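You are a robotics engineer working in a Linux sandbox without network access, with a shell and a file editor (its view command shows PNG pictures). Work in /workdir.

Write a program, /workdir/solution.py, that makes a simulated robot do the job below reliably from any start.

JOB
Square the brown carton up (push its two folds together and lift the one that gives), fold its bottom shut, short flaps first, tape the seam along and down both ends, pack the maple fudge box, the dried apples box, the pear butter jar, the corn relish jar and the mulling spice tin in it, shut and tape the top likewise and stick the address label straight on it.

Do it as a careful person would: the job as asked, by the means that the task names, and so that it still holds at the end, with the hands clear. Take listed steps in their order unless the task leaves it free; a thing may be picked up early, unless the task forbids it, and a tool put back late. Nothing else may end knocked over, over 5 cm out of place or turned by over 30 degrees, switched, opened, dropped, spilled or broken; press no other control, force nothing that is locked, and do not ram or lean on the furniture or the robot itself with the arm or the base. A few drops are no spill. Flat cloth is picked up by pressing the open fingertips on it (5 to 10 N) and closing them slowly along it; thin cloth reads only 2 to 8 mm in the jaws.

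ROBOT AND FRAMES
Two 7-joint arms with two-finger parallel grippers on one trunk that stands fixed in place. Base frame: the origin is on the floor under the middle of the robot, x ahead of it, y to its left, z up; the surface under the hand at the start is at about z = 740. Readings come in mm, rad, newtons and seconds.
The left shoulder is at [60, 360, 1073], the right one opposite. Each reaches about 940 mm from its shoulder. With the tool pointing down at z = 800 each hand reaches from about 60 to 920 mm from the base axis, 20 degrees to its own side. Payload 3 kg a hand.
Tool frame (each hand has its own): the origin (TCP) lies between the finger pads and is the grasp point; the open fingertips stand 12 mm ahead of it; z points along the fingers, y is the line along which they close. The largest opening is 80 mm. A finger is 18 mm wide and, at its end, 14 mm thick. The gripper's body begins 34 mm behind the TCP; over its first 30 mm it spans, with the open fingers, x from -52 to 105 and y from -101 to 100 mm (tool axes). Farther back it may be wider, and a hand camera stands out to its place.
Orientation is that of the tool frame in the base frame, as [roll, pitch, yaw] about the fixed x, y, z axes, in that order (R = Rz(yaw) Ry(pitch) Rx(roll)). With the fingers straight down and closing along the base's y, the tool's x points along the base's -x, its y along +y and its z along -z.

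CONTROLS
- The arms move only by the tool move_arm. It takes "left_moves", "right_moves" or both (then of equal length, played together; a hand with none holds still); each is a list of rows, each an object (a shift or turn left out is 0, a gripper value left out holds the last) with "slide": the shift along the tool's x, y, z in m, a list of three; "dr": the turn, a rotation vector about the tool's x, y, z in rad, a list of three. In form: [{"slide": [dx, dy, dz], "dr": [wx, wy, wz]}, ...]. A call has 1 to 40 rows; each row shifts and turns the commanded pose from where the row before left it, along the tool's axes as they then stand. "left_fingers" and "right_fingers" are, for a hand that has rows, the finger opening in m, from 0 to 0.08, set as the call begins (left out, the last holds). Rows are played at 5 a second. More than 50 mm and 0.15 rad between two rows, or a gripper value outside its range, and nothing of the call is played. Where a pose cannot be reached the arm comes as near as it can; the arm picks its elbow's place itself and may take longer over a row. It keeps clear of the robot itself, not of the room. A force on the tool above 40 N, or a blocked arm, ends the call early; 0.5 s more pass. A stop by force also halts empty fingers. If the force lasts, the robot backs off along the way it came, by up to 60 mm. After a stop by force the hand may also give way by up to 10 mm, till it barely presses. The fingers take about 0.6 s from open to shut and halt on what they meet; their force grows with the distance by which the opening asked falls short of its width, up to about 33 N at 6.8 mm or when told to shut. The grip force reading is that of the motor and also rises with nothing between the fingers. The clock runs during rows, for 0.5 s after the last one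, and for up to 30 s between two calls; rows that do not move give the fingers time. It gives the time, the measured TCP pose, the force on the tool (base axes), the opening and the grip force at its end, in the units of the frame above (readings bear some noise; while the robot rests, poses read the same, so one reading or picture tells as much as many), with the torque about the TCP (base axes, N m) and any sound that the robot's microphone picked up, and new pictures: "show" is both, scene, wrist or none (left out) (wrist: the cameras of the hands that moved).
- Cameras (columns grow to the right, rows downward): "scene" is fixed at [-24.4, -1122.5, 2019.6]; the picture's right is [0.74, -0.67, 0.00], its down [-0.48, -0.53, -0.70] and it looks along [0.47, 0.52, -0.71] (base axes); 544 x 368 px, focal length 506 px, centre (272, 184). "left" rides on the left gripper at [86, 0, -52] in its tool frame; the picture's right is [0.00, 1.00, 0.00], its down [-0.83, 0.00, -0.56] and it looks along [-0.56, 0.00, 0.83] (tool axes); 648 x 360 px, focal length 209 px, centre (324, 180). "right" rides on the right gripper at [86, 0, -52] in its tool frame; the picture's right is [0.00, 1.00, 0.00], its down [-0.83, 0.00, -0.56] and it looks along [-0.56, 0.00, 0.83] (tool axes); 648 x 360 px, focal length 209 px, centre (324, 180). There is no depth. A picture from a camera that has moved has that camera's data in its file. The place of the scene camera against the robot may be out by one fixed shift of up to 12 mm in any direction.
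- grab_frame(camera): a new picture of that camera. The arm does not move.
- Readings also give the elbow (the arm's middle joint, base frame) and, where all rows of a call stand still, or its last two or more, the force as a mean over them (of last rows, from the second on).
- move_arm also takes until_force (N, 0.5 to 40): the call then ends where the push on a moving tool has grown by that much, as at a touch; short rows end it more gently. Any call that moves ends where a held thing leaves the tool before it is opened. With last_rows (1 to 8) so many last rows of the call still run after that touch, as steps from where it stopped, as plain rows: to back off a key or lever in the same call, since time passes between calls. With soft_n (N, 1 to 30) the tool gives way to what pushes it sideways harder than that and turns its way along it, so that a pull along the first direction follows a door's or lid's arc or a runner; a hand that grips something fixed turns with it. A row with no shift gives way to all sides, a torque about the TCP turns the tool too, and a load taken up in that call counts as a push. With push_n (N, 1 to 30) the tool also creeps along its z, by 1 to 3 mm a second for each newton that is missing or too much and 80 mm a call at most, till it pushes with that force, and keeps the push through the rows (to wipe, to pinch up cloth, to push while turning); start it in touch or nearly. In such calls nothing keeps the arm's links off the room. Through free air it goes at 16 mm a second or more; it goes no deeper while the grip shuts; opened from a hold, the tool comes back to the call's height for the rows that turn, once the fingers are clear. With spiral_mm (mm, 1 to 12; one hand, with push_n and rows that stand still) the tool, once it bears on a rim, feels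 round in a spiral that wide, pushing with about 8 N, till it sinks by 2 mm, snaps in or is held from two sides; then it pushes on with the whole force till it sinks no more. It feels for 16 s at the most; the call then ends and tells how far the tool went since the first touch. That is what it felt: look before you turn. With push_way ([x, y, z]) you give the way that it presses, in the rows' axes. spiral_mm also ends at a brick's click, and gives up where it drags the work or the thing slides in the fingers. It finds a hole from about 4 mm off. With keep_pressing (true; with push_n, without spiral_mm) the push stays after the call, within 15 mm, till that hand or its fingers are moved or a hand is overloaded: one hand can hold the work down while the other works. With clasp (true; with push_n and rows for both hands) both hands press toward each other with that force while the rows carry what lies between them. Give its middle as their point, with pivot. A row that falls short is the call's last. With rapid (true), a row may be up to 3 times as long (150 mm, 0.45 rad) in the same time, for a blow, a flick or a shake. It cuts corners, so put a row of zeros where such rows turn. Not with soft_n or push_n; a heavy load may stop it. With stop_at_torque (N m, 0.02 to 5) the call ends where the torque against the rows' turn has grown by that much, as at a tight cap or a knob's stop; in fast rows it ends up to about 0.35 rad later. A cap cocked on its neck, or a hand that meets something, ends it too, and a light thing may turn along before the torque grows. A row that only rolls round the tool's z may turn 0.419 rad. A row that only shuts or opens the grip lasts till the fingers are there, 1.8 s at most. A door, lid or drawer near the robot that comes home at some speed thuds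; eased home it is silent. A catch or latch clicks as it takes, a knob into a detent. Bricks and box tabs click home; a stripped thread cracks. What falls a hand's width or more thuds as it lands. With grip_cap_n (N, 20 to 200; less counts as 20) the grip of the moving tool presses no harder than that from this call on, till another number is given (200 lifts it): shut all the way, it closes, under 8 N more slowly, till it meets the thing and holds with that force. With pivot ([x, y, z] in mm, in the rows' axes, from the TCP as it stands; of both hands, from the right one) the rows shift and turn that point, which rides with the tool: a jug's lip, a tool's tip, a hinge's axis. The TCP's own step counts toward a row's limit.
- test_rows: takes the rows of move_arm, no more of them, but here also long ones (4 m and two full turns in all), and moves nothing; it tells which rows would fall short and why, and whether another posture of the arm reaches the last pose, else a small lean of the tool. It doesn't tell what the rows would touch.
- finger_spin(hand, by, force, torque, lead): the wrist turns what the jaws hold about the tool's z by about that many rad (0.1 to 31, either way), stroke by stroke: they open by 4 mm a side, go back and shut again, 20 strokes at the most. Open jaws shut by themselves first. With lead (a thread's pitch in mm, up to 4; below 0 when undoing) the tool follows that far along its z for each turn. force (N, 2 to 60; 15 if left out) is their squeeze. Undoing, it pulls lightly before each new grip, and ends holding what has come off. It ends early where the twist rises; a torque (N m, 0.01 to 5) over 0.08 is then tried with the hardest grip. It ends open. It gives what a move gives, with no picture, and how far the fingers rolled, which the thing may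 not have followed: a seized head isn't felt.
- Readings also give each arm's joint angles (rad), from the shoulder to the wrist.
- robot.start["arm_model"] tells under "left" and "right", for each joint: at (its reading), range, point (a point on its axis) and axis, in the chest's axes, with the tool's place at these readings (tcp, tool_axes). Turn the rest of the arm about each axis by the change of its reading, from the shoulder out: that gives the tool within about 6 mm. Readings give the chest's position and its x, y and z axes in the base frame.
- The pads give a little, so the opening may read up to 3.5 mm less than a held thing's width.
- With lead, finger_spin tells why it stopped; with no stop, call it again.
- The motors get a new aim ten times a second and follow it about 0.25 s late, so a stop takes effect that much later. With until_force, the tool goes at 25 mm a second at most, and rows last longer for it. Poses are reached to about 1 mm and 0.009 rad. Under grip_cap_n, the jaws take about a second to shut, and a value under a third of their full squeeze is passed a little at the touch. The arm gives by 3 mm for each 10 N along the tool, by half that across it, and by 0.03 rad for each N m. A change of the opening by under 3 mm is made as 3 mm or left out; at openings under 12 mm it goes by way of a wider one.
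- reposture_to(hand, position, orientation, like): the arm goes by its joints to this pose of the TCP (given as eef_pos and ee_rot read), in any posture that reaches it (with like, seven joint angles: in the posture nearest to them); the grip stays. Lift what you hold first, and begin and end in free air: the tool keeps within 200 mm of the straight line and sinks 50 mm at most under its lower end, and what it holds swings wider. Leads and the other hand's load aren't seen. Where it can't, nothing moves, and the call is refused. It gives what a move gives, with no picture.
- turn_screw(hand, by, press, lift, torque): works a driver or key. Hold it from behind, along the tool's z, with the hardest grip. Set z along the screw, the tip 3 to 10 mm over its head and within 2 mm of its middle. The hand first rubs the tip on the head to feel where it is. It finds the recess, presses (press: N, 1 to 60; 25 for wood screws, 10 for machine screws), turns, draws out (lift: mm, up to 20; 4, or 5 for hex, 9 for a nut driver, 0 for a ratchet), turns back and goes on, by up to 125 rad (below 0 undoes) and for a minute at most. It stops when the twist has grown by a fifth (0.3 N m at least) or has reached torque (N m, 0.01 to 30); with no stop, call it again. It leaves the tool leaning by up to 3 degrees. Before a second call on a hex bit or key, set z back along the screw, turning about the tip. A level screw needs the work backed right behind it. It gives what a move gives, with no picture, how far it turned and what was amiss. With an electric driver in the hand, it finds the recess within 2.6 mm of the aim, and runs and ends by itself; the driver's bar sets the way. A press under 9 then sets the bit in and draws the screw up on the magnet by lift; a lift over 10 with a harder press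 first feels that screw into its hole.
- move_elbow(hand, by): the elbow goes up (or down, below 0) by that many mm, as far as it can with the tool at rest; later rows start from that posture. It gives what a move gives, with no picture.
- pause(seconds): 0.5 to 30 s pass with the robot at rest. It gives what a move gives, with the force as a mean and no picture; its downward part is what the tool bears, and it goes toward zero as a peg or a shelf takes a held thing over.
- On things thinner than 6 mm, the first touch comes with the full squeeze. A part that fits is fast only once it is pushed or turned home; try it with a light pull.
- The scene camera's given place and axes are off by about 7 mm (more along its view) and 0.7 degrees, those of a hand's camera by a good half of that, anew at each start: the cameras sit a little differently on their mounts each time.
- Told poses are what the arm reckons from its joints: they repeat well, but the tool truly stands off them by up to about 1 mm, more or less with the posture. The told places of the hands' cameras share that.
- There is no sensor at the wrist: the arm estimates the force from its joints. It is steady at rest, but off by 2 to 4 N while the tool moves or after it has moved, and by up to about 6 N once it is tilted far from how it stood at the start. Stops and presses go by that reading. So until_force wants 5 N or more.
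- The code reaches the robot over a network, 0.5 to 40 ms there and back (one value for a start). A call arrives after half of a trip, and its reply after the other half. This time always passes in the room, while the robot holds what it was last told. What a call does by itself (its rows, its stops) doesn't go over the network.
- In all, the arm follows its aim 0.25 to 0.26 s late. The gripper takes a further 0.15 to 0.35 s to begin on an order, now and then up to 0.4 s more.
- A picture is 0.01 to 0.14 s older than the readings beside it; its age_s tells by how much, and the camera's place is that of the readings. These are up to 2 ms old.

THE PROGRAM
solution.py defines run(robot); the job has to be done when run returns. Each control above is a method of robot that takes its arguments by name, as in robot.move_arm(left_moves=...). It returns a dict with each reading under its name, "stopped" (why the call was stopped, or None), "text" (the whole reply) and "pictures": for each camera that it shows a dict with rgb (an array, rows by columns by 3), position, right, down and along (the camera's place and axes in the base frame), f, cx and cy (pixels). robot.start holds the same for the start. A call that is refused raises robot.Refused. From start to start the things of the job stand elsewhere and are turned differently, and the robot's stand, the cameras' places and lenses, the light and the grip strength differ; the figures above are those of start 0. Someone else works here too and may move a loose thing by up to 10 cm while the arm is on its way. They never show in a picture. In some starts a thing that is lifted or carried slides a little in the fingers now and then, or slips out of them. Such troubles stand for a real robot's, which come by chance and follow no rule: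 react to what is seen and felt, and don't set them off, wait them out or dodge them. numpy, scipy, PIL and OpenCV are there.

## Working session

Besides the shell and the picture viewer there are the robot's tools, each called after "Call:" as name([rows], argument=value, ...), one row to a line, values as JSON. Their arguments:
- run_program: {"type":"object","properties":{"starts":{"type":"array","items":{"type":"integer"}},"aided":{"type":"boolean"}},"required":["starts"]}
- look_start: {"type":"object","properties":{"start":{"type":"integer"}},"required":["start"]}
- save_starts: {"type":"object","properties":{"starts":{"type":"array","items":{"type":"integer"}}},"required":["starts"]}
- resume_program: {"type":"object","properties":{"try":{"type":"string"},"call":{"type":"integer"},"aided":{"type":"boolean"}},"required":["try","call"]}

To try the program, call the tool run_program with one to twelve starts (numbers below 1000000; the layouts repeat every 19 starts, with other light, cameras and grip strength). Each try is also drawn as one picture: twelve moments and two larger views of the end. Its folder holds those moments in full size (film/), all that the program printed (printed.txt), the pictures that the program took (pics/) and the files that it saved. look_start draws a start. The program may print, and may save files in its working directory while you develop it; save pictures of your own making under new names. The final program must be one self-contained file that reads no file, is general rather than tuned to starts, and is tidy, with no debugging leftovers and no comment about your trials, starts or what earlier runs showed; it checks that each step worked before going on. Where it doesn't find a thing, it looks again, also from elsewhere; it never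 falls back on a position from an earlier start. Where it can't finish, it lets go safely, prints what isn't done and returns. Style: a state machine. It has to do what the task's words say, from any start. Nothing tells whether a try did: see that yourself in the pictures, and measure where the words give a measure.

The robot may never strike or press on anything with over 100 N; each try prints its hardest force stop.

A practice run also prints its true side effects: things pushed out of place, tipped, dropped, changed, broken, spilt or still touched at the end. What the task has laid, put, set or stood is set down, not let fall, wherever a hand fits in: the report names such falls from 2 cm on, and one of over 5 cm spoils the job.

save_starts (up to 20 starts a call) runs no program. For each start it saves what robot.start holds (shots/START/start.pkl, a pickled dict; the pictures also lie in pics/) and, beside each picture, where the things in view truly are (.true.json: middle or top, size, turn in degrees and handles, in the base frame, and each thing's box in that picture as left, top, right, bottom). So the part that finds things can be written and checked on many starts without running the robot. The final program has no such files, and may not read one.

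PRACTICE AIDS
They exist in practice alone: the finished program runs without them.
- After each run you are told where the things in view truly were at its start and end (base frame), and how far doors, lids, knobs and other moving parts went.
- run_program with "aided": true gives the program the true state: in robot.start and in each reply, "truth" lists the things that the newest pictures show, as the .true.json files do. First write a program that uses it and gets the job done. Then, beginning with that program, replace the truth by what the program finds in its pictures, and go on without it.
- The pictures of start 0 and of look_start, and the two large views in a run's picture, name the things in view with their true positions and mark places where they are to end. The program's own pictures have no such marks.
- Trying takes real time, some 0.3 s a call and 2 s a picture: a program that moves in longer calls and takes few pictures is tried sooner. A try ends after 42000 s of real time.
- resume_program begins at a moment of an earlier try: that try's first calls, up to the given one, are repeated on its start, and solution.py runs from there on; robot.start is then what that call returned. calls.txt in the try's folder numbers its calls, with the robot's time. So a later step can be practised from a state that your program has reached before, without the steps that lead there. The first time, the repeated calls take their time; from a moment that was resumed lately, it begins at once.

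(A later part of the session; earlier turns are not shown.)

```bash
cd /workdir && cat src/70_job.py | head -520
```

```text
# ---------------------------------------------------------------- the job

ENDS = {LEFT: NEAR_END, RIGHT: FAR_END}
SIDES = {LEFT: LEFT_SIDE, RIGHT: RIGHT_SIDE}
STEPS = ("square the carton up", "fold the bottom shut", "tape the bottom", "pack the goods",
         "fold the top shut", "tape the top", "stick the label on")
PATIENCE = 5
LABEL_Y = -28.0
# Where the roller is (x, height, lean) when the left camera looks at the gun.
GUN_SHOWN = (-70, 38, -10)
# How far the tape goes down the far end, and the roller's x when it touches an end.
LEG, ROLLER_OUT = 52.0, HALF_LONG + BOARD + ROLLER_RADIUS


def nip(frame, along, height, pitch=40.0):
    """The pose with the fingertips at the edge of a sheet that runs along the x of a frame."""
    s, c = sin_cos(pitch)
    return tips_at(frame.at(along, 0, height), axes(frame.R[:, 0] * c - EZ * s, frame.R[:, 1]))


def clasp(frame, height, rolled, dip, gap):
    """The poses of two hands whose fingertips are a gap away from the long walls."""
    across = frame.R[:, 1]
    reach = HALF_WIDE + BOARD + gap + 9 * abs(sin_cos(dip)[0])
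    return {hand: tips_at(frame.at(0, side * reach, height),
                          turn(across, -rolled) @ down(yaw_of(-side * across), 90 - dip))
            for hand, side in ((LEFT, -1), (RIGHT, 1))}


class Job(Skills):
    """The state machine: each state does one step, checks it and gives the name of the next."""

    def __init__(self, robot):
        super().__init__(robot)
        self.state = self.resume = "survey"
        self.troubles = collections.Counter()
        self.visits = collections.Counter()
        self.done = set()
        self.shots, self.tools = [], []

    def step(self):
        """Runs one state. After a mishap the job goes on at the state that resume names."""
        state = self.state
        self.visits[state] += 1
        if state != "recover":
            self.resume = state
        try:
            require(self.visits[state] <= 30, "the step does not come to an end")
            self.state = getattr(self, state)()
        except (Trouble, self.body.robot.Refused) as trouble:
            print("%s: %s" % (state.replace("_", " "), trouble))
            self.troubles[state] += 1
            self.state = "recover" if self.troubles[state] <= PATIENCE else "give_up"

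    def recover(self):
        """Gets the hands free and looks where everything is now, from other places if it has to."""
        self.let_go()
        if self.layout:
            self.look_round([STATIONS[(k - self.troubles["recover"]) % len(STATIONS)] for k in range(3)])
        return self.resume

    def give_up(self):
        with contextlib.suppress(Trouble, self.body.robot.Refused):
            self.let_go()
        return "report"

    def report(self):
        missing = [step for step in STEPS if step not in self.done]
        print("Not done: " + "; ".join(missing) if missing else "The parcel is done.")

    # ---- making room

    def survey(self):
        """Looks at the table, from one more place each time, and plans where the work is done."""
        seen = len(self.shots) // 2
        for station in STATIONS[seen:max(3, seen + 1)]:
            self.shots += self.visit(station)
            self.tools += [(self.body.pose(hand), self.body.width(hand)) for hand in HANDS]
        require(self.eyes.calibrate(self.shots, self.tools), "the cameras do not see the finger pads")
        views = [self.eyes.develop(shot) for shot in self.shots]
        front, left = find_table_edges(views)
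        area = front, 950, -500, left
        label, flat = find_label(views, area), find_flat_carton(views, area)
        gun = find_gun(views, (front, 950, -900, -300))
        require(label and flat and gun, "the label, the carton or the tape gun is not in sight")
        taken, goods = feeder_solids(label) + gun_solids(gun), the_goods()
        for good in goods:
            _, good.frame = find_good(views, good.shape, area, taken)
            require(good.frame, "the %s is not in sight" % good.name)
            taken += good.solids()
        self.layout = Layout(self.body, (front, left), label, gun, flat, goods)
        self.shots = []
        return "clear"

    def clear(self):
        """Moves one good out of the way, till all stand where they can be packed from."""
        goods = [good for good in self.layout.goods if not self.layout.is_ready(good)]
        if not goods:
            return "drag"
        self.make_ready(sorted(goods, key=lambda good: -good.frame.p[1]))
        return "clear"

    def drag(self):
        """Draws the flat carton to where its near flaps stand out over the table's edge."""
        layout, body = self.layout, self.body

        def palm(frame, height):
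            return tips_at(frame.at(110, 0, height), down(frame.yaw + 90))

        self.stand_by(LEFT)
        top = 2 * HALF_WIDE * sin_cos(self.opened)[0]
        self.travel({RIGHT: palm(layout.flat, top + 155)}, fingers={RIGHT: 80})
        self.see_lying(self.eyes.look(RIGHT), [self.opened], 110)
        off = layout.flat_site.inv() @ layout.flat
        if abs(off.p[0]) < 12 and abs(off.p[1]) < 5 and abs(off.yaw) < 3:
            return "square" if self.opened < 14 else "stand"
        body.go(RIGHT, palm(layout.flat, top + 67))
        if self.see_lying(self.eyes.look(RIGHT), [self.opened], 110):
            require(body.go(RIGHT, palm(layout.flat, 22), step=10, until_force=20), "the fingers met something")
            body.go(RIGHT, palm(layout.flat, 5), step=4)
            path = drag_path(layout.flat, layout.flat_site, layout.obstacles())
            body.go(RIGHT, *(palm(frame, 5) for frame in path), step=12, swing=3)
            layout.flat = layout.flat_site
            body.go(RIGHT, palm(layout.flat, top + 45), step=15)
            if self.opened > 8:
                body.go(RIGHT, palm(layout.flat, top + 155))
                self.see_lying(self.eyes.look(RIGHT), np.arange(2, self.opened + 5, 8), 60)
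        return "drag"

    # ---- squaring up

    def at_fold(self, hand, x, height, tilt=0.0):
        """The pose with the fingertips against a fold of the lying carton."""
        flat = self.layout.flat
        return tips_at(flat.at(x, 0, height), down(flat.yaw + (180 if hand == RIGHT else 0), tilt), edge=-9)

    def lifting_fold(self, opened, inward=0.0):
        """The pose that has the right fold raised by an angle."""
        s, c = sin_cos(opened)
        radius = np.interp(opened, (80, 100), (150, 140))
        lower = np.interp(opened, (80, 100), (7, -3))
        return self.at_fold(RIGHT, HALF_LONG - inward + radius * c + BOARD * s, radius * s - lower)

    def square(self):
        """Pushes the two folds together and lifts the right one, which gives."""
        body = self.body

        def push(keys, **options):
            return body.follow({LEFT: [self.at_fold(LEFT, *left) for left, _ in keys],
                                RIGHT: [self.at_fold(RIGHT, *right) for _, right in keys]}, **options)

        def arc(angles):
            tilts = [min(28, angle / 2) for angle in angles]
            inward = np.interp(angles, (18, 30, 45), (12, 7, 5))
            body.follow({LEFT: [self.at_fold(LEFT, -110, 1 + 9 * tilt / 28, tilt) for tilt in tilts],
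                         RIGHT: [self.lifting_fold(*key) for key in zip(angles, inward)]}, step=12, swing=4)

        self.resume = "clear"
        self.travel({LEFT: self.at_fold(LEFT, -122, 70), RIGHT: self.at_fold(RIGHT, 272, 70)},
                    fingers=dict.fromkeys(HANDS, 60))
        if not self.see_lying(self.eyes.look(*HANDS), [self.opened], 110):
            return "drag"
        require(push([((-122, 70), (272, 70)), ((-120, 6), (270, 6))], step=10, until_force=12),
                "the fingers met something beside the carton")
        push([((-112, 3, -1), (260, 2, 2)), ((-108, -2, -1), (254, 2, 2)), ((-108, -2, -1), (224, 2, 2))], step=2)
        require(body.force(RIGHT) @ self.layout.flat.R[:, 0] > 12, "the folds are not between the hands")
        push([((-108, 0.3 * tilt - 2, tilt), (224, height, -tilt)) for height, tilt in
              ((2, 0), (6, 0), (10, 1), (15, 2), (20, 3), (25, 4), (30, 6), (40, 9))], step=2, swing=1)
        arc(np.arange(21, 76, 3))
        arc(np.arange(72, 23, -3))
        push([((-125, 12, 10), (262, 58, 0)), ((-135, 140, 0), (280, 140, 0))], step=15)
        self.see_lying(self.eyes.look(*HANDS), np.arange(2, 50, 6))
        require(self.opened > 14, "the carton has not opened")
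        return "stand"

    def stand(self):
        """Holds the carton by a flap, bends it past square so that it stays open, and stands it up."""
        layout, body = self.layout, self.body

        def pinch(inside):
            flat = layout.flat
            return Pose(flat.at(35, inside - LONG_HINGE - FLAP, 2), axes(flat.R[:, 1], -flat.R[:, 0]))

        self.resume = "clear"
        self.travel({LEFT: self.at_fold(LEFT, -135, 160), RIGHT: self.at_fold(RIGHT, 280, 140)})
        body.go(LEFT, pinch(-60).raised(900), pinch(-45), opening=28)
        body.settle(LEFT)
        self.see_lying(self.eyes.look(*HANDS), self.opened + np.array([-4, 0, 4]))
        require(pinch(10 + TIP).p[0] < layout.front - 2, "the flap does not stand out over the table's edge")
        self.pinch_flap(LEFT, pinch(-25), pinch(10))
        outward = layout.flat.R[:, 0]
        first = self.lifting_fold(self.opened).moved(outward * 15)
        body.go(RIGHT, first.moved(outward * 15 + EZ * 60), first, step=20, opening=60)
        body.go(RIGHT, *map(self.lifting_fold, np.linspace(self.opened, 135, 22)), step=15)
        body.wait(8)
        body.go(RIGHT, *map(self.lifting_fold, range(130, 59, -5)), step=15)
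        body.go(RIGHT, body.aim[RIGHT].moved(outward * 50), body.aim[RIGHT].moved(outward * 130 + EZ * 80))
        self.see_lying(self.eyes.look(RIGHT), np.arange(45, 100, 6))
        require(self.opened > 50, "the carton does not stay open")
        self.stand_by(RIGHT)

        grip, hinge = body.aim[LEFT], -outward
        body.shift(LEFT, EZ * 80, step=12)
        body.go(LEFT, *(Pose(grip.p + shift, turn(hinge, angle) @ grip.R)
                        for shift, angle in (((16, 30, 208), 45), ((36, 50, 288), 90))), step=15, swing=4)
        site = layout.first_site

        def hanging(height, lean):
            s, c = sin_cos(self.opened)
            return Pose(site.at(HALF_WIDE * c - 42, HALF_WIDE * s + 3, height), turn(site.R[:, 0], lean) @ down(FIRST_YAW + 178))

        body.go(LEFT, hanging(285, 3), step=15, swing=5)
        require(body.width(LEFT) > 2, "the carton has slipped out")
        self.carton, self.resume = Carton(site, self.opened), "bottom_short"
        body.go(LEFT, hanging(258, 3), hanging(251, 0), step=4, until_force=8)
        body.grip(LEFT, 30)
        body.go(LEFT, hanging(330, 0))
        return "bottom_short"

    # ---- shutting

    def bottom_short(self):
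        """Holds the carton by a long flap and pushes a short flap down, which also brings the carton square."""
        carton, body, site = self.carton, self.body, self.layout.first_site
        self.watch(dict.fromkeys(ENDS.values(), (-10, 90)), range(-4, 5))
        hand = next((hand for hand in (RIGHT, LEFT) if carton.upper[ENDS[hand]] < 38), None)
        if hand is None:
            require(abs(carton.skew - 90) < 8, "the carton is not square")
            self.done.add("square the carton up")
            return "turn"
        if not within(carton.frame, site, 55, 10):
            self.carry_by_flap(RIGHT_SIDE, site)
            return "bottom_short"
        holder, end, side, sign = other_hand(hand), ENDS[hand], SIDES[hand], 1 if hand == RIGHT else -1

        def pinch(radius):
            point = carton.squared(side).on_flap(side, carton.upper[side], radius, 35 * sign, face=0)
            return Pose(point, down(carton.inward(side) - 90))

        def pushing(model, inside, height, tilt=55):
            point = model.on_flap(end, 0, height, face=0) + heading(model.inward(end)) * inside
            return tips_at(point + model.frame.R[:, 1] * 6 * sign, down(model.inward(end), tilt), inset=8)

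        if self.approach({holder: pinch(110), hand: pushing(carton, -60, 110, 20)}, {holder: 40, hand: 50}):
            self.pinch_flap(holder, pinch(110), pinch(60))
            body.go(hand, pushing(carton, -60, 110, 20), pushing(carton, -45, 55), step=20)
            square = carton.squared(side)
            body.go(hand, *(pushing(square, *key) for key in ((-10, 55), (10, 53), (22, 46), (24, 30))), step=6)
            body.go(hand, pushing(square, 24, 0), step=5, until_force=22)
            body.go(hand, pushing(square, 24, 30), pushing(square, -30, 70), pushing(square, -60, 130, 20), step=20)
            carton.frame, carton.skew, carton.upper[end] = square.frame, 87, 55
            body.grip(holder, 40)
        return "bottom_short"

    def turn(self):
        """Takes the carton to where it is taped."""
        if within(self.carton.frame, self.layout.tape_site, 12, 3):
            return "long_flaps"
        self.carry_by_flap(RIGHT_SIDE, self.layout.tape_site)
        return "turn"

    def long_flaps(self):
        """Folds the long flaps over the short ones, and leaves the left hand on them."""
        carton, body = self.carton, self.body

        def over_short_flaps(height):
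            return self.on_top(LEFT_SIDE, 0, -42, height)

        def right_flap(keys):
            return [self.on_flap(RIGHT_SIDE, *key, -28, 9 if key[0] > -40 else None) for key in keys]

        def left_flap(keys):
            return [self.on_flap(LEFT_SIDE, *key, 20) for key in keys]

        def hook(angle, radius):
            finger = carton.frame.R[:, 1] * (40 + np.clip(angle / 3, 0, 4))
            return tips_at(carton.on_flap(LEFT_SIDE, angle, radius, 62) + finger,
                           down(carton.inward(NEAR_END), 28), edge=9)

        if not self.approach({LEFT: over_short_flaps(110), RIGHT: right_flap([(-50, 170, 40)])[0]},
                             {LEFT: 80, RIGHT: 70}):
            return "long_flaps"
        if carton.upper[RIGHT_SIDE] < -15:
            keys = [(-95, 120, 55), (-98, 58, 60), (-75, 56, 62), (-50, 58, 68), (-25, 54, 74), (0, 62, 78)]
        else:
            keys = [(-30, 100, 65), (-22, 72, 78), (0, 68, 78)]
        keys += [(15, 62, 78), (30, 57, 78), (45, 53, 78), (62, 49, 82), (78, 45, 86), (94, 42, 89)]
        body.go(RIGHT, *right_flap(keys[:2]), step=30)
        if carton.upper[LEFT_SIDE] < 20:
            body.go(LEFT, over_short_flaps(110), over_short_flaps(55), step=30)
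            body.go(LEFT, over_short_flaps(-7), step=8)
        body.go(RIGHT, *right_flap(keys[2:]), step=6)
        body.go(LEFT, over_short_flaps(120), step=20)
        if carton.upper[LEFT_SIDE] < -15:
            body.go(LEFT, *left_flap([(-40, 170, 20), (-95, 120, 50), (-98, 58, 55)]), step=30)
            body.go(LEFT, *left_flap([(angle, 56, 55) for angle in (-75, -50, -25, 0, 25)] + [(50, 52, 55)]), step=8)
            body.go(LEFT, *left_flap([(0, 80, 50), (-10, 130, 30)]), step=30)
        body.go(LEFT, hook(-8, 125), hook(-20, 66), step=30)
        body.go(LEFT, *(hook(*key) for key in ((0, 64), (20, 60), (45, 52), (70, 44), (92, 40))), step=6)
        across = carton.frame.R[:, 1]
        body.go(RIGHT, *(body.aim[RIGHT].moved(EZ * 8 + across * out) for out in (3, 73)), step=30)
        body.shift(LEFT, EZ * -7, step=4)
        carton.upper = list(SHUT)
        if not within(carton.frame, self.layout.tape_site, 20, 5):
            body.shift(RIGHT, across * 130)
            self.draw_along(LEFT, self.layout.tape_site)
        body.travel({RIGHT: self.watch_pose(RIGHT)}, TABLE + carton.top + 100, fingers={RIGHT: 80})
        self.see_carton(self.eyes.look(*HANDS), dict.fromkeys(SIDES.values(), (-30, 93)))
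        require(min(carton.upper) > 60, "a long flap is not down")
        carton.upper = list(SHUT)
        self.done.add("fold the %s shut" % carton.upper_end)
        self.stand_by(RIGHT)
        return "fetch_gun"

    # ---- taping

    def fetch_gun(self):
        """Lifts the tape gun, after towing it nearer if it lies out of reach."""
        self.resume = "long_flaps"
        self.look_at_gun()
        if not self.hand_reaches(self.layout.gun @ GUN_GRIP):
            self.tow_gun(self.gun_place())
        elif self.lift_gun():
            return "hang_gun"
        return "fetch_gun"

    def hang_gun(self):
        """Turns the roller downward, and undoes the gun's droop by laying its side against the carton."""
        body, across = self.body, self.carton.frame.R[:, 1]
        self.resume = "long_flaps"
        touching = self.roller_pose(-50, -22, 0).moved(across * (HALF_WIDE + BOARD + ROLLER[2]))
        body.go(RIGHT, GUN_READY @ self.gun_grip, step=15, swing=4)
        self.swing_gun(touching.moved(across * 65))
        body.go(RIGHT, touching.moved(across * -2), step=5)
        body.go(RIGHT, touching.moved(across * 15), touching.moved(across * 15 + EZ * 65), step=15)
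        return "start_tape"

    def start_tape(self):
        """Rolls the tape up the far end, listening whether it comes off the roll, and over the edge."""
        carton, body, pressed = self.carton, self.body, 7 - ROLLER_OUT
        self.resume = "long_flaps"
        self.roll(GUN_SHOWN, step=20)
        self.see_gun_hanging(self.eyes.look(LEFT))
        width = body.width(RIGHT)
        lean = next((lean for lean in range(-56, -30, 4) if body.can_go(
            RIGHT, self.roller_pose(-140, 30, lean), self.roller_pose(-140, -LEG, lean - 1))), -30)
        self.roll((-138, 30, lean), (-138, -LEG, lean), step=15)
        self.roll((-134, -LEG, lean))
        touch = self.bear_on((-130, -LEG), lean, (1, 0), SIDE_GIVE)
        self.roll((touch + 7, -LEG, lean), step=2)
        self.gun_grip = self.gun_grip.moved(-EX * (touch + ROLLER_OUT) / sin_cos(lean)[0])
        self.roll((pressed, -8, lean))
        if not body.heard("rip"):
            self.roll((-134, -8, lean), (-134, 30, lean), GUN_SHOWN, step=10)
            require(self.visits["start_tape"] % 3, "the tape does not come off the roll")
            return "start_tape"
        clear = ROLLER_RADIUS + TWIST_SAG * max(0, body.width(RIGHT) - width)
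        self.roll((pressed, clear, lean), (-104, clear + 4, 0.6 * lean), (-100, 17, -10))
        depth = ROLLER_RADIUS + USUAL_DEPTH - self.bear_on((-100, 13), -10, (0, -1), END_GIVE)
        slid = USUAL_DEPTH - self.roll_pressing([(x, ROLLER_RADIUS, -10, 90) for x in (-96, -86, -60)], depth)
        self.gun_grip = self.gun_grip.moved(-EX * slid)
        carton.frame = carton.frame @ Pose(-EX * slid * sin_cos(lean)[0])
        return "run_tape"

    def run_tape(self):
        """Runs the tape along the seam and down the near end, and cuts it."""
        body, top = self.body, ROLLER_RADIUS
        seam, across, _ = self.carton.frame.R.T
        self.resume = "long_flaps"
        depth = self.roll_pressing([(x, top, -10, 90) for x in (-30, -4)], USUAL_DEPTH)

        body.shift(LEFT, EZ * 35 + seam * 20, step=8)
        body.settle(LEFT)
        body.shift(LEFT, seam * 20 - across * 140, opening=20)
        body.go(LEFT, *(self.on_top(LEFT_SIDE, 30, *key, 55) for key in ((-110, 40), (-62, 12))), step=30)
        body.go(LEFT, self.on_top(LEFT_SIDE, 30, -62, -9, 55), step=4)

        stretch = [(x, top, lean, 90) for x, lean in ((18, -5), (38, 0), (63, 8), (83, 14), (98, 20))]
        depth = self.roll_pressing(stretch, depth)
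        self.roll((112, top - depth, 30), (123, 2, 45), (125, -6, 65), (125, -8, 86))
        near = self.bear_on((121, -8), 86, (-1, 0), END_GIVE)
        stretch = [(near, height, 86, 180) for height in (-12, -22, -38, -56)]
        near += USUAL_DEPTH - self.roll_pressing(stretch, USUAL_DEPTH)
        self.roll((near - 6, -56, 52))
        for lean in (44, 39, 35, 31, 27):
            self.roll((near - 6 + (44 - lean) * 0.3, -56, lean), swing=2)
            if body.heard("snap"):
                return "stow_gun"
        raise Trouble("the tape has not been cut")

    def stow_gun(self):
        """Brings the tape gun back to its place."""
        layout = self.layout
        if self.gun_grip:
            self.return_gun()
        self.look_at_gun()
        if within(layout.gun, layout.gun_home, 20, 6):
            self.gun_stowed = True
            return "check_tape"
        if within(layout.gun, layout.gun_home, 150, 40) or not self.hand_reaches(layout.gun @ GUN_GRIP):
            self.tow_gun(layout.gun_home)
        else:
            self.lift_gun()
        return "stow_gun"

    def check_tape(self):
        """Takes the hand off the flaps, and looks whether the tape covers the seam and reaches down both ends."""
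        carton, step = self.carton, "tape the " + self.carton.upper_end
        self.body.go(LEFT, self.body.aim[LEFT].ahead(-30), step=8)
        self.stand_by(*HANDS)
        seam, *ends = carton.tape_shown(self.watch())
        self.visits[step] += 1
        if seam > 0.85 and min(ends) > 0.6:
            self.done.add(step)
        elif self.visits[step] < 3:
            print("A stretch of tape is missing.")
            return "long_flaps"
        return "label" if carton.lower == SHUT else "flip"

    # ---- packing

    def flip(self):
        """Takes the carton between the fingertips of both hands and rolls it over."""
        carton, body = self.carton, self.body
        low, dip, squeeze = 104.0, 16.0, -4.0
        high = carton.top - BOARD / 2 - low
        if not self.approach(clasp(carton.frame, 250, 0, 55, 70), dict.fromkeys(HANDS, 80)):
            return "flip"
        start, goal = carton.frame, self.layout.pack_site
        body.together([clasp(start, 190, 0, 35, 45), clasp(start, low + 30, 0, dip + 4, 20),
                       clasp(start, low, 0, dip, 12)], step=15)
        body.settle(*HANDS)
        body.together([clasp(start, low, 0, dip, squeeze)], step=4)
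        body.together([clasp(start, low + 40, 0, dip, squeeze)], step=6)
        body.together([clasp(start.toward(goal, min(1, rolled / 60)),
                             np.interp(rolled, (0, 40, 100, 180), (low + 40, 190, 180, high + 40)),
                             rolled, np.interp(rolled, (0, 90), (dip, -dip)), squeeze)
                       for rolled in range(10, 181, 10)], step=12, swing=4)
        body.together([clasp(goal, high, 180, -dip, squeeze)], step=6)
        body.together([clasp(goal, high, 180, -dip, 10)], step=4)
        carton.frame, carton.skew, carton.upper, carton.lower = goal, 180 - carton.skew, list(STRAIGHT), SHUT
        self.resume = "fold_out"
        body.together([clasp(goal, 150, 180, -25, 50), clasp(goal, 300, 180, -55, 110)])
        self.stand_by(*HANDS)
        self.watch(skews=range(-2, 3))
        return "fold_out"

    def fold_out(self):
        """Bends the long flaps outward, so that a hand fits into the carton."""
        carton, body = self.carton, self.body

        def spreading(angle, radius):
            edge = np.interp(angle, (-100, -50), (-9, 9))
            return {hand: tips_at(carton.on_flap(side, angle, radius, face=-1), down(carton.inward(side), 15), edge)
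                    for hand, side in SIDES.items()}

        if not self.approach(spreading(6, 115), dict.fromkeys(HANDS, 60)):
            return "fold_out"
        body.together([spreading(6, 115), spreading(8, 60)], step=15)
        body.together([spreading(*key) for key in ((0, 60), (-20, 58), (-45, 55), (-70, 52), (-90, 50),
                                                   (-105, 48), (-120, 46), (-135, 45), (-155, 45))], step=6)
        body.together([spreading(*key) for key in ((-120, 50), (-90, 55), (-60, 70), (-50, 130))], step=10)
        carton.upper = [-78, 0, -78, 0]
        self.watch(dict.fromkeys(SIDES.values(), (-110, 10)))
        require(max(carton.upper[side] for side in SIDES.values()) < -62, "a long flap has not stayed out")
        return "pack"

    def pack(self):
        """Puts the next good into the carton."""
        carton, body = self.carton, self.body
        good = next((good for good in self.layout.goods if not good.packed), None)
        if good is None:
            self.done.add("pack the goods")
            return "top_short"
        if not within(carton.frame, self.layout.pack_site, 25, 8):
            self.carry_by_flap(FAR_END, self.layout.pack_site)
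            return "pack"
        grasp = self.layout.packing_grasp(good, self.carton_room())
        if grasp is None:
            self.make_ready([good])
            return "pack"
        self.travel({RIGHT: self.beside()}, fingers={RIGHT: 80})
        if not self.take(LEFT, good, grasp):
            return "pack"
        x, y, pitch = SLOTS[good.name]
        facing = FAR_END if x > 0 else NEAR_END
        lowest = 82 + abs(pitch) / 4
        entry = carton.on_flap(LEFT_SIDE, carton.upper[LEFT_SIDE], FLAP)[2] - TABLE + 12 + good.shape.height

        def carried(x, y, height):
            pose = grasp_pose(good, carton.frame @ Pose((x, y, 0)), grasp._replace(yaw=carton.inward(facing)))
            return pose.raised(TABLE + height)

        def over_slot(height):
            outward = np.interp(height, (lowest, lowest + 14), (0, 6)) if y < 0 else 0
            return carried(x, y - outward, height)

        from_x, from_y, _ = carton.frame.inv() @ good.frame.p
        body.shift(LEFT, EZ * 25, step=8)
        body.travel({LEFT: carried((from_x + x) / 2 if from_y < -150 else from_x, min(from_y, -150), entry)},
                    TABLE + entry, step=30)
        body.go(LEFT, carried(x, -135, entry), over_slot(entry), step=30)
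        require(self.see_carton(self.eyes.look(*HANDS, hidden=self.load(LEFT))), "the carton has been moved")
        body.go(LEFT, over_slot(entry), step=20)
        body.settle(LEFT)
        require(body.go(LEFT, over_slot(lowest + 26), step=5, until_force=8), "the %s does not go in" % good.name)
        body.go(LEFT, over_slot(lowest + 14), over_slot(lowest), step=3, until_force=15)
        self.release(LEFT, 4)
        good.packed = True
        body.go(LEFT, body.aim[LEFT].raised(TABLE + 125), step=10)
        body.go(LEFT, body.aim[LEFT].raised(self.free_height))
        return "pack"

    def top_short(self):
        """Folds both short flaps down at once from above, so far that they stay low."""
        carton, body = self.carton, self.body

        def pushing(angle, radius):
```

```bash
cd /workdir && sed -n 520,700p src/70_job.py; cat src/dbg.py
```

```text
        def pushing(angle, radius):
            return {LEFT: self.on_flap(NEAR_END, angle, radius, 28),
                    RIGHT: self.on_flap(FAR_END, angle, radius, np.interp(angle, (-15, 20), (-4, 4)))}

        self.watch(dict.fromkeys(SIDES.values(), (-110, -40)))
        if not self.approach(pushing(-10, 115), dict.fromkeys(HANDS, 50)):
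            return "top_short"
        body.together([pushing(-10, 115), pushing(-14, 60)], step=15)
        body.together([pushing(*key) for key in ((0, 58), (20, 56), (45, 50), (70, 42), (90, 34),
                                                 (105, 30), (120, 30))], step=6)
        body.together([pushing(*key) for key in ((90, 28), (40, 40), (-10, 80), (-15, 130))], step=15)
        carton.upper[FAR_END] = carton.upper[NEAR_END] = 55
        self.watch(dict.fromkeys(ENDS.values(), (0, 90)))
        require(min(carton.upper[end] for end in ENDS.values()) > 35, "a short flap has not stayed down")
        return "long_flaps"

    # ---- the label

    def label(self):
        """Peels the label off its feeder and lays it on the carton, along the seam."""
        layout, carton, body = self.layout, self.carton, self.body
        lane = [part for key in ((-8, LABEL_HIGH + 18), (11, LABEL_HIGH))
                for part in hand_solids(20, nip(layout.label, *key))]
        if clearance(lane, self.carton_room()) < 10:
            return "shift_carton"
        self.travel({LEFT: nip(layout.label, -50, LABEL_HIGH + 90, 45), RIGHT: self.beside()},
                    fingers={LEFT: 80, RIGHT: 80})
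        if not self.see_label(self.eyes.look(*HANDS)):
            return "label"
        sheet = layout.label.moved(EZ * LABEL_HIGH)
        body.go(LEFT, nip(sheet, -20, 45), step=20, opening=20)
        body.go(LEFT, nip(sheet, -8, 18), nip(sheet, 11, 0), step=5)
        body.grip(LEFT, 0)
        peeled = [nip(sheet, 23 + run - (11 + run) / 2, (11 + run) * 0.866) for run in (30, 60, 95)]
        body.go(LEFT, *peeled, nip(sheet, 40, 130), step=4)
        self.see_carton(self.eyes.look(RIGHT))
        place = carton.frame @ level(LABEL_LONG / 2, LABEL_Y, carton.top, 180)
        body.go(LEFT, nip(sheet, 40, 160), nip(place, 42, 120), step=20, swing=4)
        body.settle(LEFT)
        body.go(LEFT, *(nip(place, *key) for key in ((42, 70), (38, 60), (28, 45), (20, 28), (15, 18))), step=4)
        body.grip(LEFT, 8)
        self.resume = "wipe"
        body.go(LEFT, nip(place, -10, 20), step=4)
        body.go(LEFT, nip(place, -40, 60), step=8)
        body.go(LEFT, self.on_top(NEAR_END, 70, LABEL_Y, 70, 30))
        return "wipe"

    def shift_carton(self):
        """Draws the shut carton out of the way of the hand that takes the label."""
        carton, body, layout = self.carton, self.body, self.layout
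        lane = hand_solids(20, nip(layout.label, -8, LABEL_HIGH + 18))
        sites = [level(layout.front + 110, y, TABLE, 180) for y in range(-100, -400, -15)]
        self.stand_by(LEFT)
        if self.approach({RIGHT: self.on_top(NEAR_END, 0, 0, 70)}, {RIGHT: 80}):
            body.go(RIGHT, self.on_top(NEAR_END, 0, 0, 8), step=20)
            body.go(RIGHT, self.on_top(NEAR_END, 0, 0, -6), step=4)
            self.draw_along(RIGHT, max(sites, key=lambda site: clearance(lane, carton.solids(site), 35.0)))
            body.shift(RIGHT, EZ * 65, step=15)
            self.watch()
        return "label"

    def wipe(self):
        """Holds the carton, presses the label down from its middle to both ends, and checks how it lies."""
        carton, body = self.carton, self.body

        def finger(x, height):
            return self.on_top(NEAR_END, x, LABEL_Y, height, 30)

        def holding(height):
            return self.on_top(RIGHT_SIDE, 0, 66, height, 65)

        body.travel({LEFT: finger(0, 30), RIGHT: holding(15)}, TABLE + carton.top + 80, fingers={LEFT: 0, RIGHT: 60})
        body.go(RIGHT, holding(-6), step=4)
        for opening in (0, 26, 48):
            body.grip(LEFT, opening)
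            for end in (-1, 1):
                body.go(LEFT, finger(0, 8), finger(0, -3), finger(end * 60, -3), step=5)
                body.go(LEFT, finger(end * 60, 14), finger(0, 14), step=20)
        body.together([{LEFT: finger(0, 80), RIGHT: holding(60)}], step=15)
        sheet = carton.find_label(self.watch())
        self.resume = "label"
        require(sheet, "the label is not on the carton")
        if abs(sheet.yaw) > 5:
            print("The label is %.0f degrees askew." % abs(sheet.yaw))
        self.done.add("stick the label on")
        return "finish"

    def finish(self):
        self.stand_by(*HANDS)
        return "report"


def run(robot):
    job = Job(robot)
    while job.state:
        job.step()


# ---------------------------------------------------------------- debugging
import io, pickle, base64, zlib, time, traceback
np.set_printoptions(precision=1, suppress=True, linewidth=200)
CHECKPOINT, STOP_AT, HOOK = None, (), None
TRUTH, NOW, RECORDS = {}, {}, []
def log(*a):
    with open("log.txt", "a") as f: print(*a, file=f)
def short(n):
    w = n.split()[2:]
    return ("k" if w[0] == "back" else w[0][0]) + w[1][0]
class Spy:
    def __init__(s, robot, n=0):
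        s.robot, s.n, s.start, s.Refused, s.t, s.last = robot, n, robot.start, robot.Refused, 0, ""
    def __getattr__(s, name):
        def call(**k):
            try: r = getattr(s.robot, name)(**k)
            finally: s.n += 1
            s.t = r.get("time_s", s.t)
            if name == "grab_frame":
                if s.last != name: NOW.clear()
                for t in r.get("truth", []): TRUTH[t["name"]] = NOW[t["name"]] = t
                r["pictures"][k["camera"]]["n"] = s.n
            elif name == "test_rows":
                log("  #%d test" % s.n, r["text"][:80].replace("\n", " "))
            else:
                out = "  #%d t=%.0f" % (s.n, s.t) + (" repose" if name == "reposture_to" else "")
                for h in HANDS:
                    if h + "_moves" in k or k.get("hand") == h:
                        p = np.array(r[h + "_eef_pos"])
                        out += " %s%s e%s F%s w%.1f" % (h[0].upper(), np.round(p).astype(int), p - s.body.aim[h].p, np.array(r[h + "_contact_force"]), r[h + "_width"]) + (" g%.0f" % r[h + "_grasp_force"] if h + "_fingers" in k and r[h + "_grasp_force"] > 5 else "")
                known = ("time_s", "left_", "right_", "chest", "left joints", "right joints", "stops so far")
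                log(out, " | ".join(l for l in r["text"].split("\n") if not l.startswith(known))[:260])
            s.last = name
            return r
        return call
class Packer(pickle.Pickler):
    def persistent_id(s, o):
        if isinstance(o, Spy): return "SPY"
        if isinstance(o, type) and o.__name__ in globals() and o.__module__ == Pose.__module__: return o.__name__
def pack_obj(o):
    f = io.BytesIO(); Packer(f).dump(o); return zlib.compress(f.getvalue())
def unpack_obj(b, spy=None):
    u = pickle.Unpickler(io.BytesIO(zlib.decompress(b))); u.persistent_load = lambda k: spy if k == "SPY" else globals()[k]
    return u.load()
_develop = Eyes.develop
def develop(s, shot):
    v = _develop(s, shot); v.meta = (shot[1].get("n"), shot[0], v.frame, s.gain[shot[0]], np.packbits(v.free)); return v
Eyes.develop = develop
def flaps_now():
    return " ".join(sorted("%s%d" % (short(n), t["now"]) for n, t in NOW.items() if "now" in t and n.startswith("brown carton") and t["now"] != 0))
def off(name, frame, key="centre"):
    t = NOW.get(name)
    return "-" if not t else "%s yaw%+.0f tilt%d" % (frame.inv() @ vec(*(t[key][0] if key == "handles" else t[key])), wrap(t["yaw"] - frame.yaw, 180), t["tilt"])
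SCORE = [0]
_fit = fit
def fit(*a, **k):
    r = _fit(*a, **k); SCORE[0] = r[1]; return r
def spy_on(name, tell):
    inner = getattr(Skills, name)
    def outer(s, *a, **k):
        views = next(x for x in a if isinstance(x, list) and isinstance(x[0], View)); t0 = time.process_time()
        rec = dict(kind=name, state=s.state, views=[v.meta for v in views], args=copy.deepcopy([x for x in a if x is not views]), carton=copy.deepcopy(s.carton), flat=s.layout.flat, gun=s.layout.gun, truth=dict(NOW))
        RECORDS.append(rec)
        try:
            r = inner(s, *a, **k); return r
        finally:
            rec["after"] = copy.deepcopy(s.carton)
            log(" >#%d %s %s sc%.2f %.1fs" % (s.body.robot.n, name, tell(s, *a), SCORE[0], time.process_time() - t0))
    setattr(Skills, name, outer)
spy_on("see_good", lambda s, g, *a: "%s %s %s true %s" % (g.name[:5], g.shape[:4] if g.fallen else "", g.frame.p[:2], off(g.name, g.frame)))
for _n in ("see_lying",): spy_on(_n, lambda s, *a: "%s %.1f op%d true %s %s" % (s.layout.flat.p[:2], s.layout.flat.yaw, s.opened, off("brown carton", s.layout.flat), flaps_now()))
spy_on("see_gun", lambda s, *a: "%s %.1f true %s" % (s.layout.gun.p[:2], s.layout.gun.yaw, off("red tape gun", s.layout.gun, "handles")))
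spy_on("see_carton", lambda s, *a: "%s %.1f sk%d %s true %s %s" % (s.carton.frame.p[:2], s.carton.frame.yaw, s.carton.skew, np.array(s.carton.upper, int), off("brown carton", s.carton.frame), flaps_now()))
spy_on("see_label", lambda s, *a: "%s %.1f true %s" % (s.layout.label.p[:2], s.layout.label.yaw, off("address label", s.layout.label)))
def tell_on(cls, name, tell):
    inner = getattr(cls, name)
    def outer(s, *a, **k):
        r = inner(s, *a, **k); log(" >", name, tell(s, r, *a)); return r
    setattr(cls, name, outer)
tell_on(Carton, "tape_shown", lambda s, r, *a: np.array(r) * 100)
tell_on(Carton, "find_label", lambda s, r, *a: r and "%s %.1f true %s" % (r.p, r.yaw, off("address label", s.frame)))
tell_on(Skills, "roll", lambda s, r, *a: "%s push %.1f %.1f" % (np.array(a[-1]), s.roller_push((1, 0)), s.roller_push((0, -1))))
def run(robot):
    if CHECKPOINT:
        spy = Spy(robot, CHECKPOINT[0]); job = unpack_obj(base64.b64decode(CHECKPOINT[1]), spy)
    else:
        spy = Spy(robot); job = Job(spy)
    spy.body = job.body
    if HOOK: HOOK(job)
    while job.state and job.state not in STOP_AT:
        state = job.state; t0 = time.time()
        log("== %s #%d t=%.0f" % (state, spy.n, spy.t))
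        try: job.step()
        except Exception: print(traceback.format_exc()[-900:]); job.state = None
        if state == "survey" and job.layout:
            L = job.layout; NOW.update(TRUTH)
            log(" > edges", L.front, L.left, "sites", L.flat_site.p[:2], L.pack_site.p[:2], "label", off("address label", L.label), "flat", off("brown carton", L.flat), "gun", off("red tape gun", L.gun, "handles"), *[off(g.name, g.frame)[:12] for g in L.goods])
        if job.state:
            job.body.state = {k: v for k, v in job.body.state.items() if k not in ("pictures", "truth")}
            open("ck_%d_%s.bin" % (spy.n, job.state), "wb").write(pack_obj(job))
        open("seen.bin", "wb").write(pack_obj(RECORDS))
        log("   (%.0f s)" % (time.time() - t0))
    print("ended #%d t=%.0f" % (spy.n, spy.t))
def _hang(s, views, _f=Skills.see_gun_hanging):
    t0 = time.process_time()
    RECORDS.append(dict(kind="hanging", views=[v.meta for v in views], tool=s.body.pose(RIGHT), truth=dict(NOW), carton=copy.deepcopy(s.carton)))
    r = _f(s, views); t = NOW.get("red tape gun"); G = s.body.pose(RIGHT) @ GUN_GRIP.inv()
    log(" >#%d hanging %s true %s %.1fs" % (s.body.robot.n, r, t and "%s %s in fit %s" % (G.inv() @ vec(*t["handles"][0]), G.inv() @ vec(*t["centre"]), s.held_gun.inv() @ vec(*t["centre"])), time.process_time() - t0))
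    RECORDS[-1]["grip"] = s.gun_grip
    return r
Skills.see_gun_hanging = _hang
```

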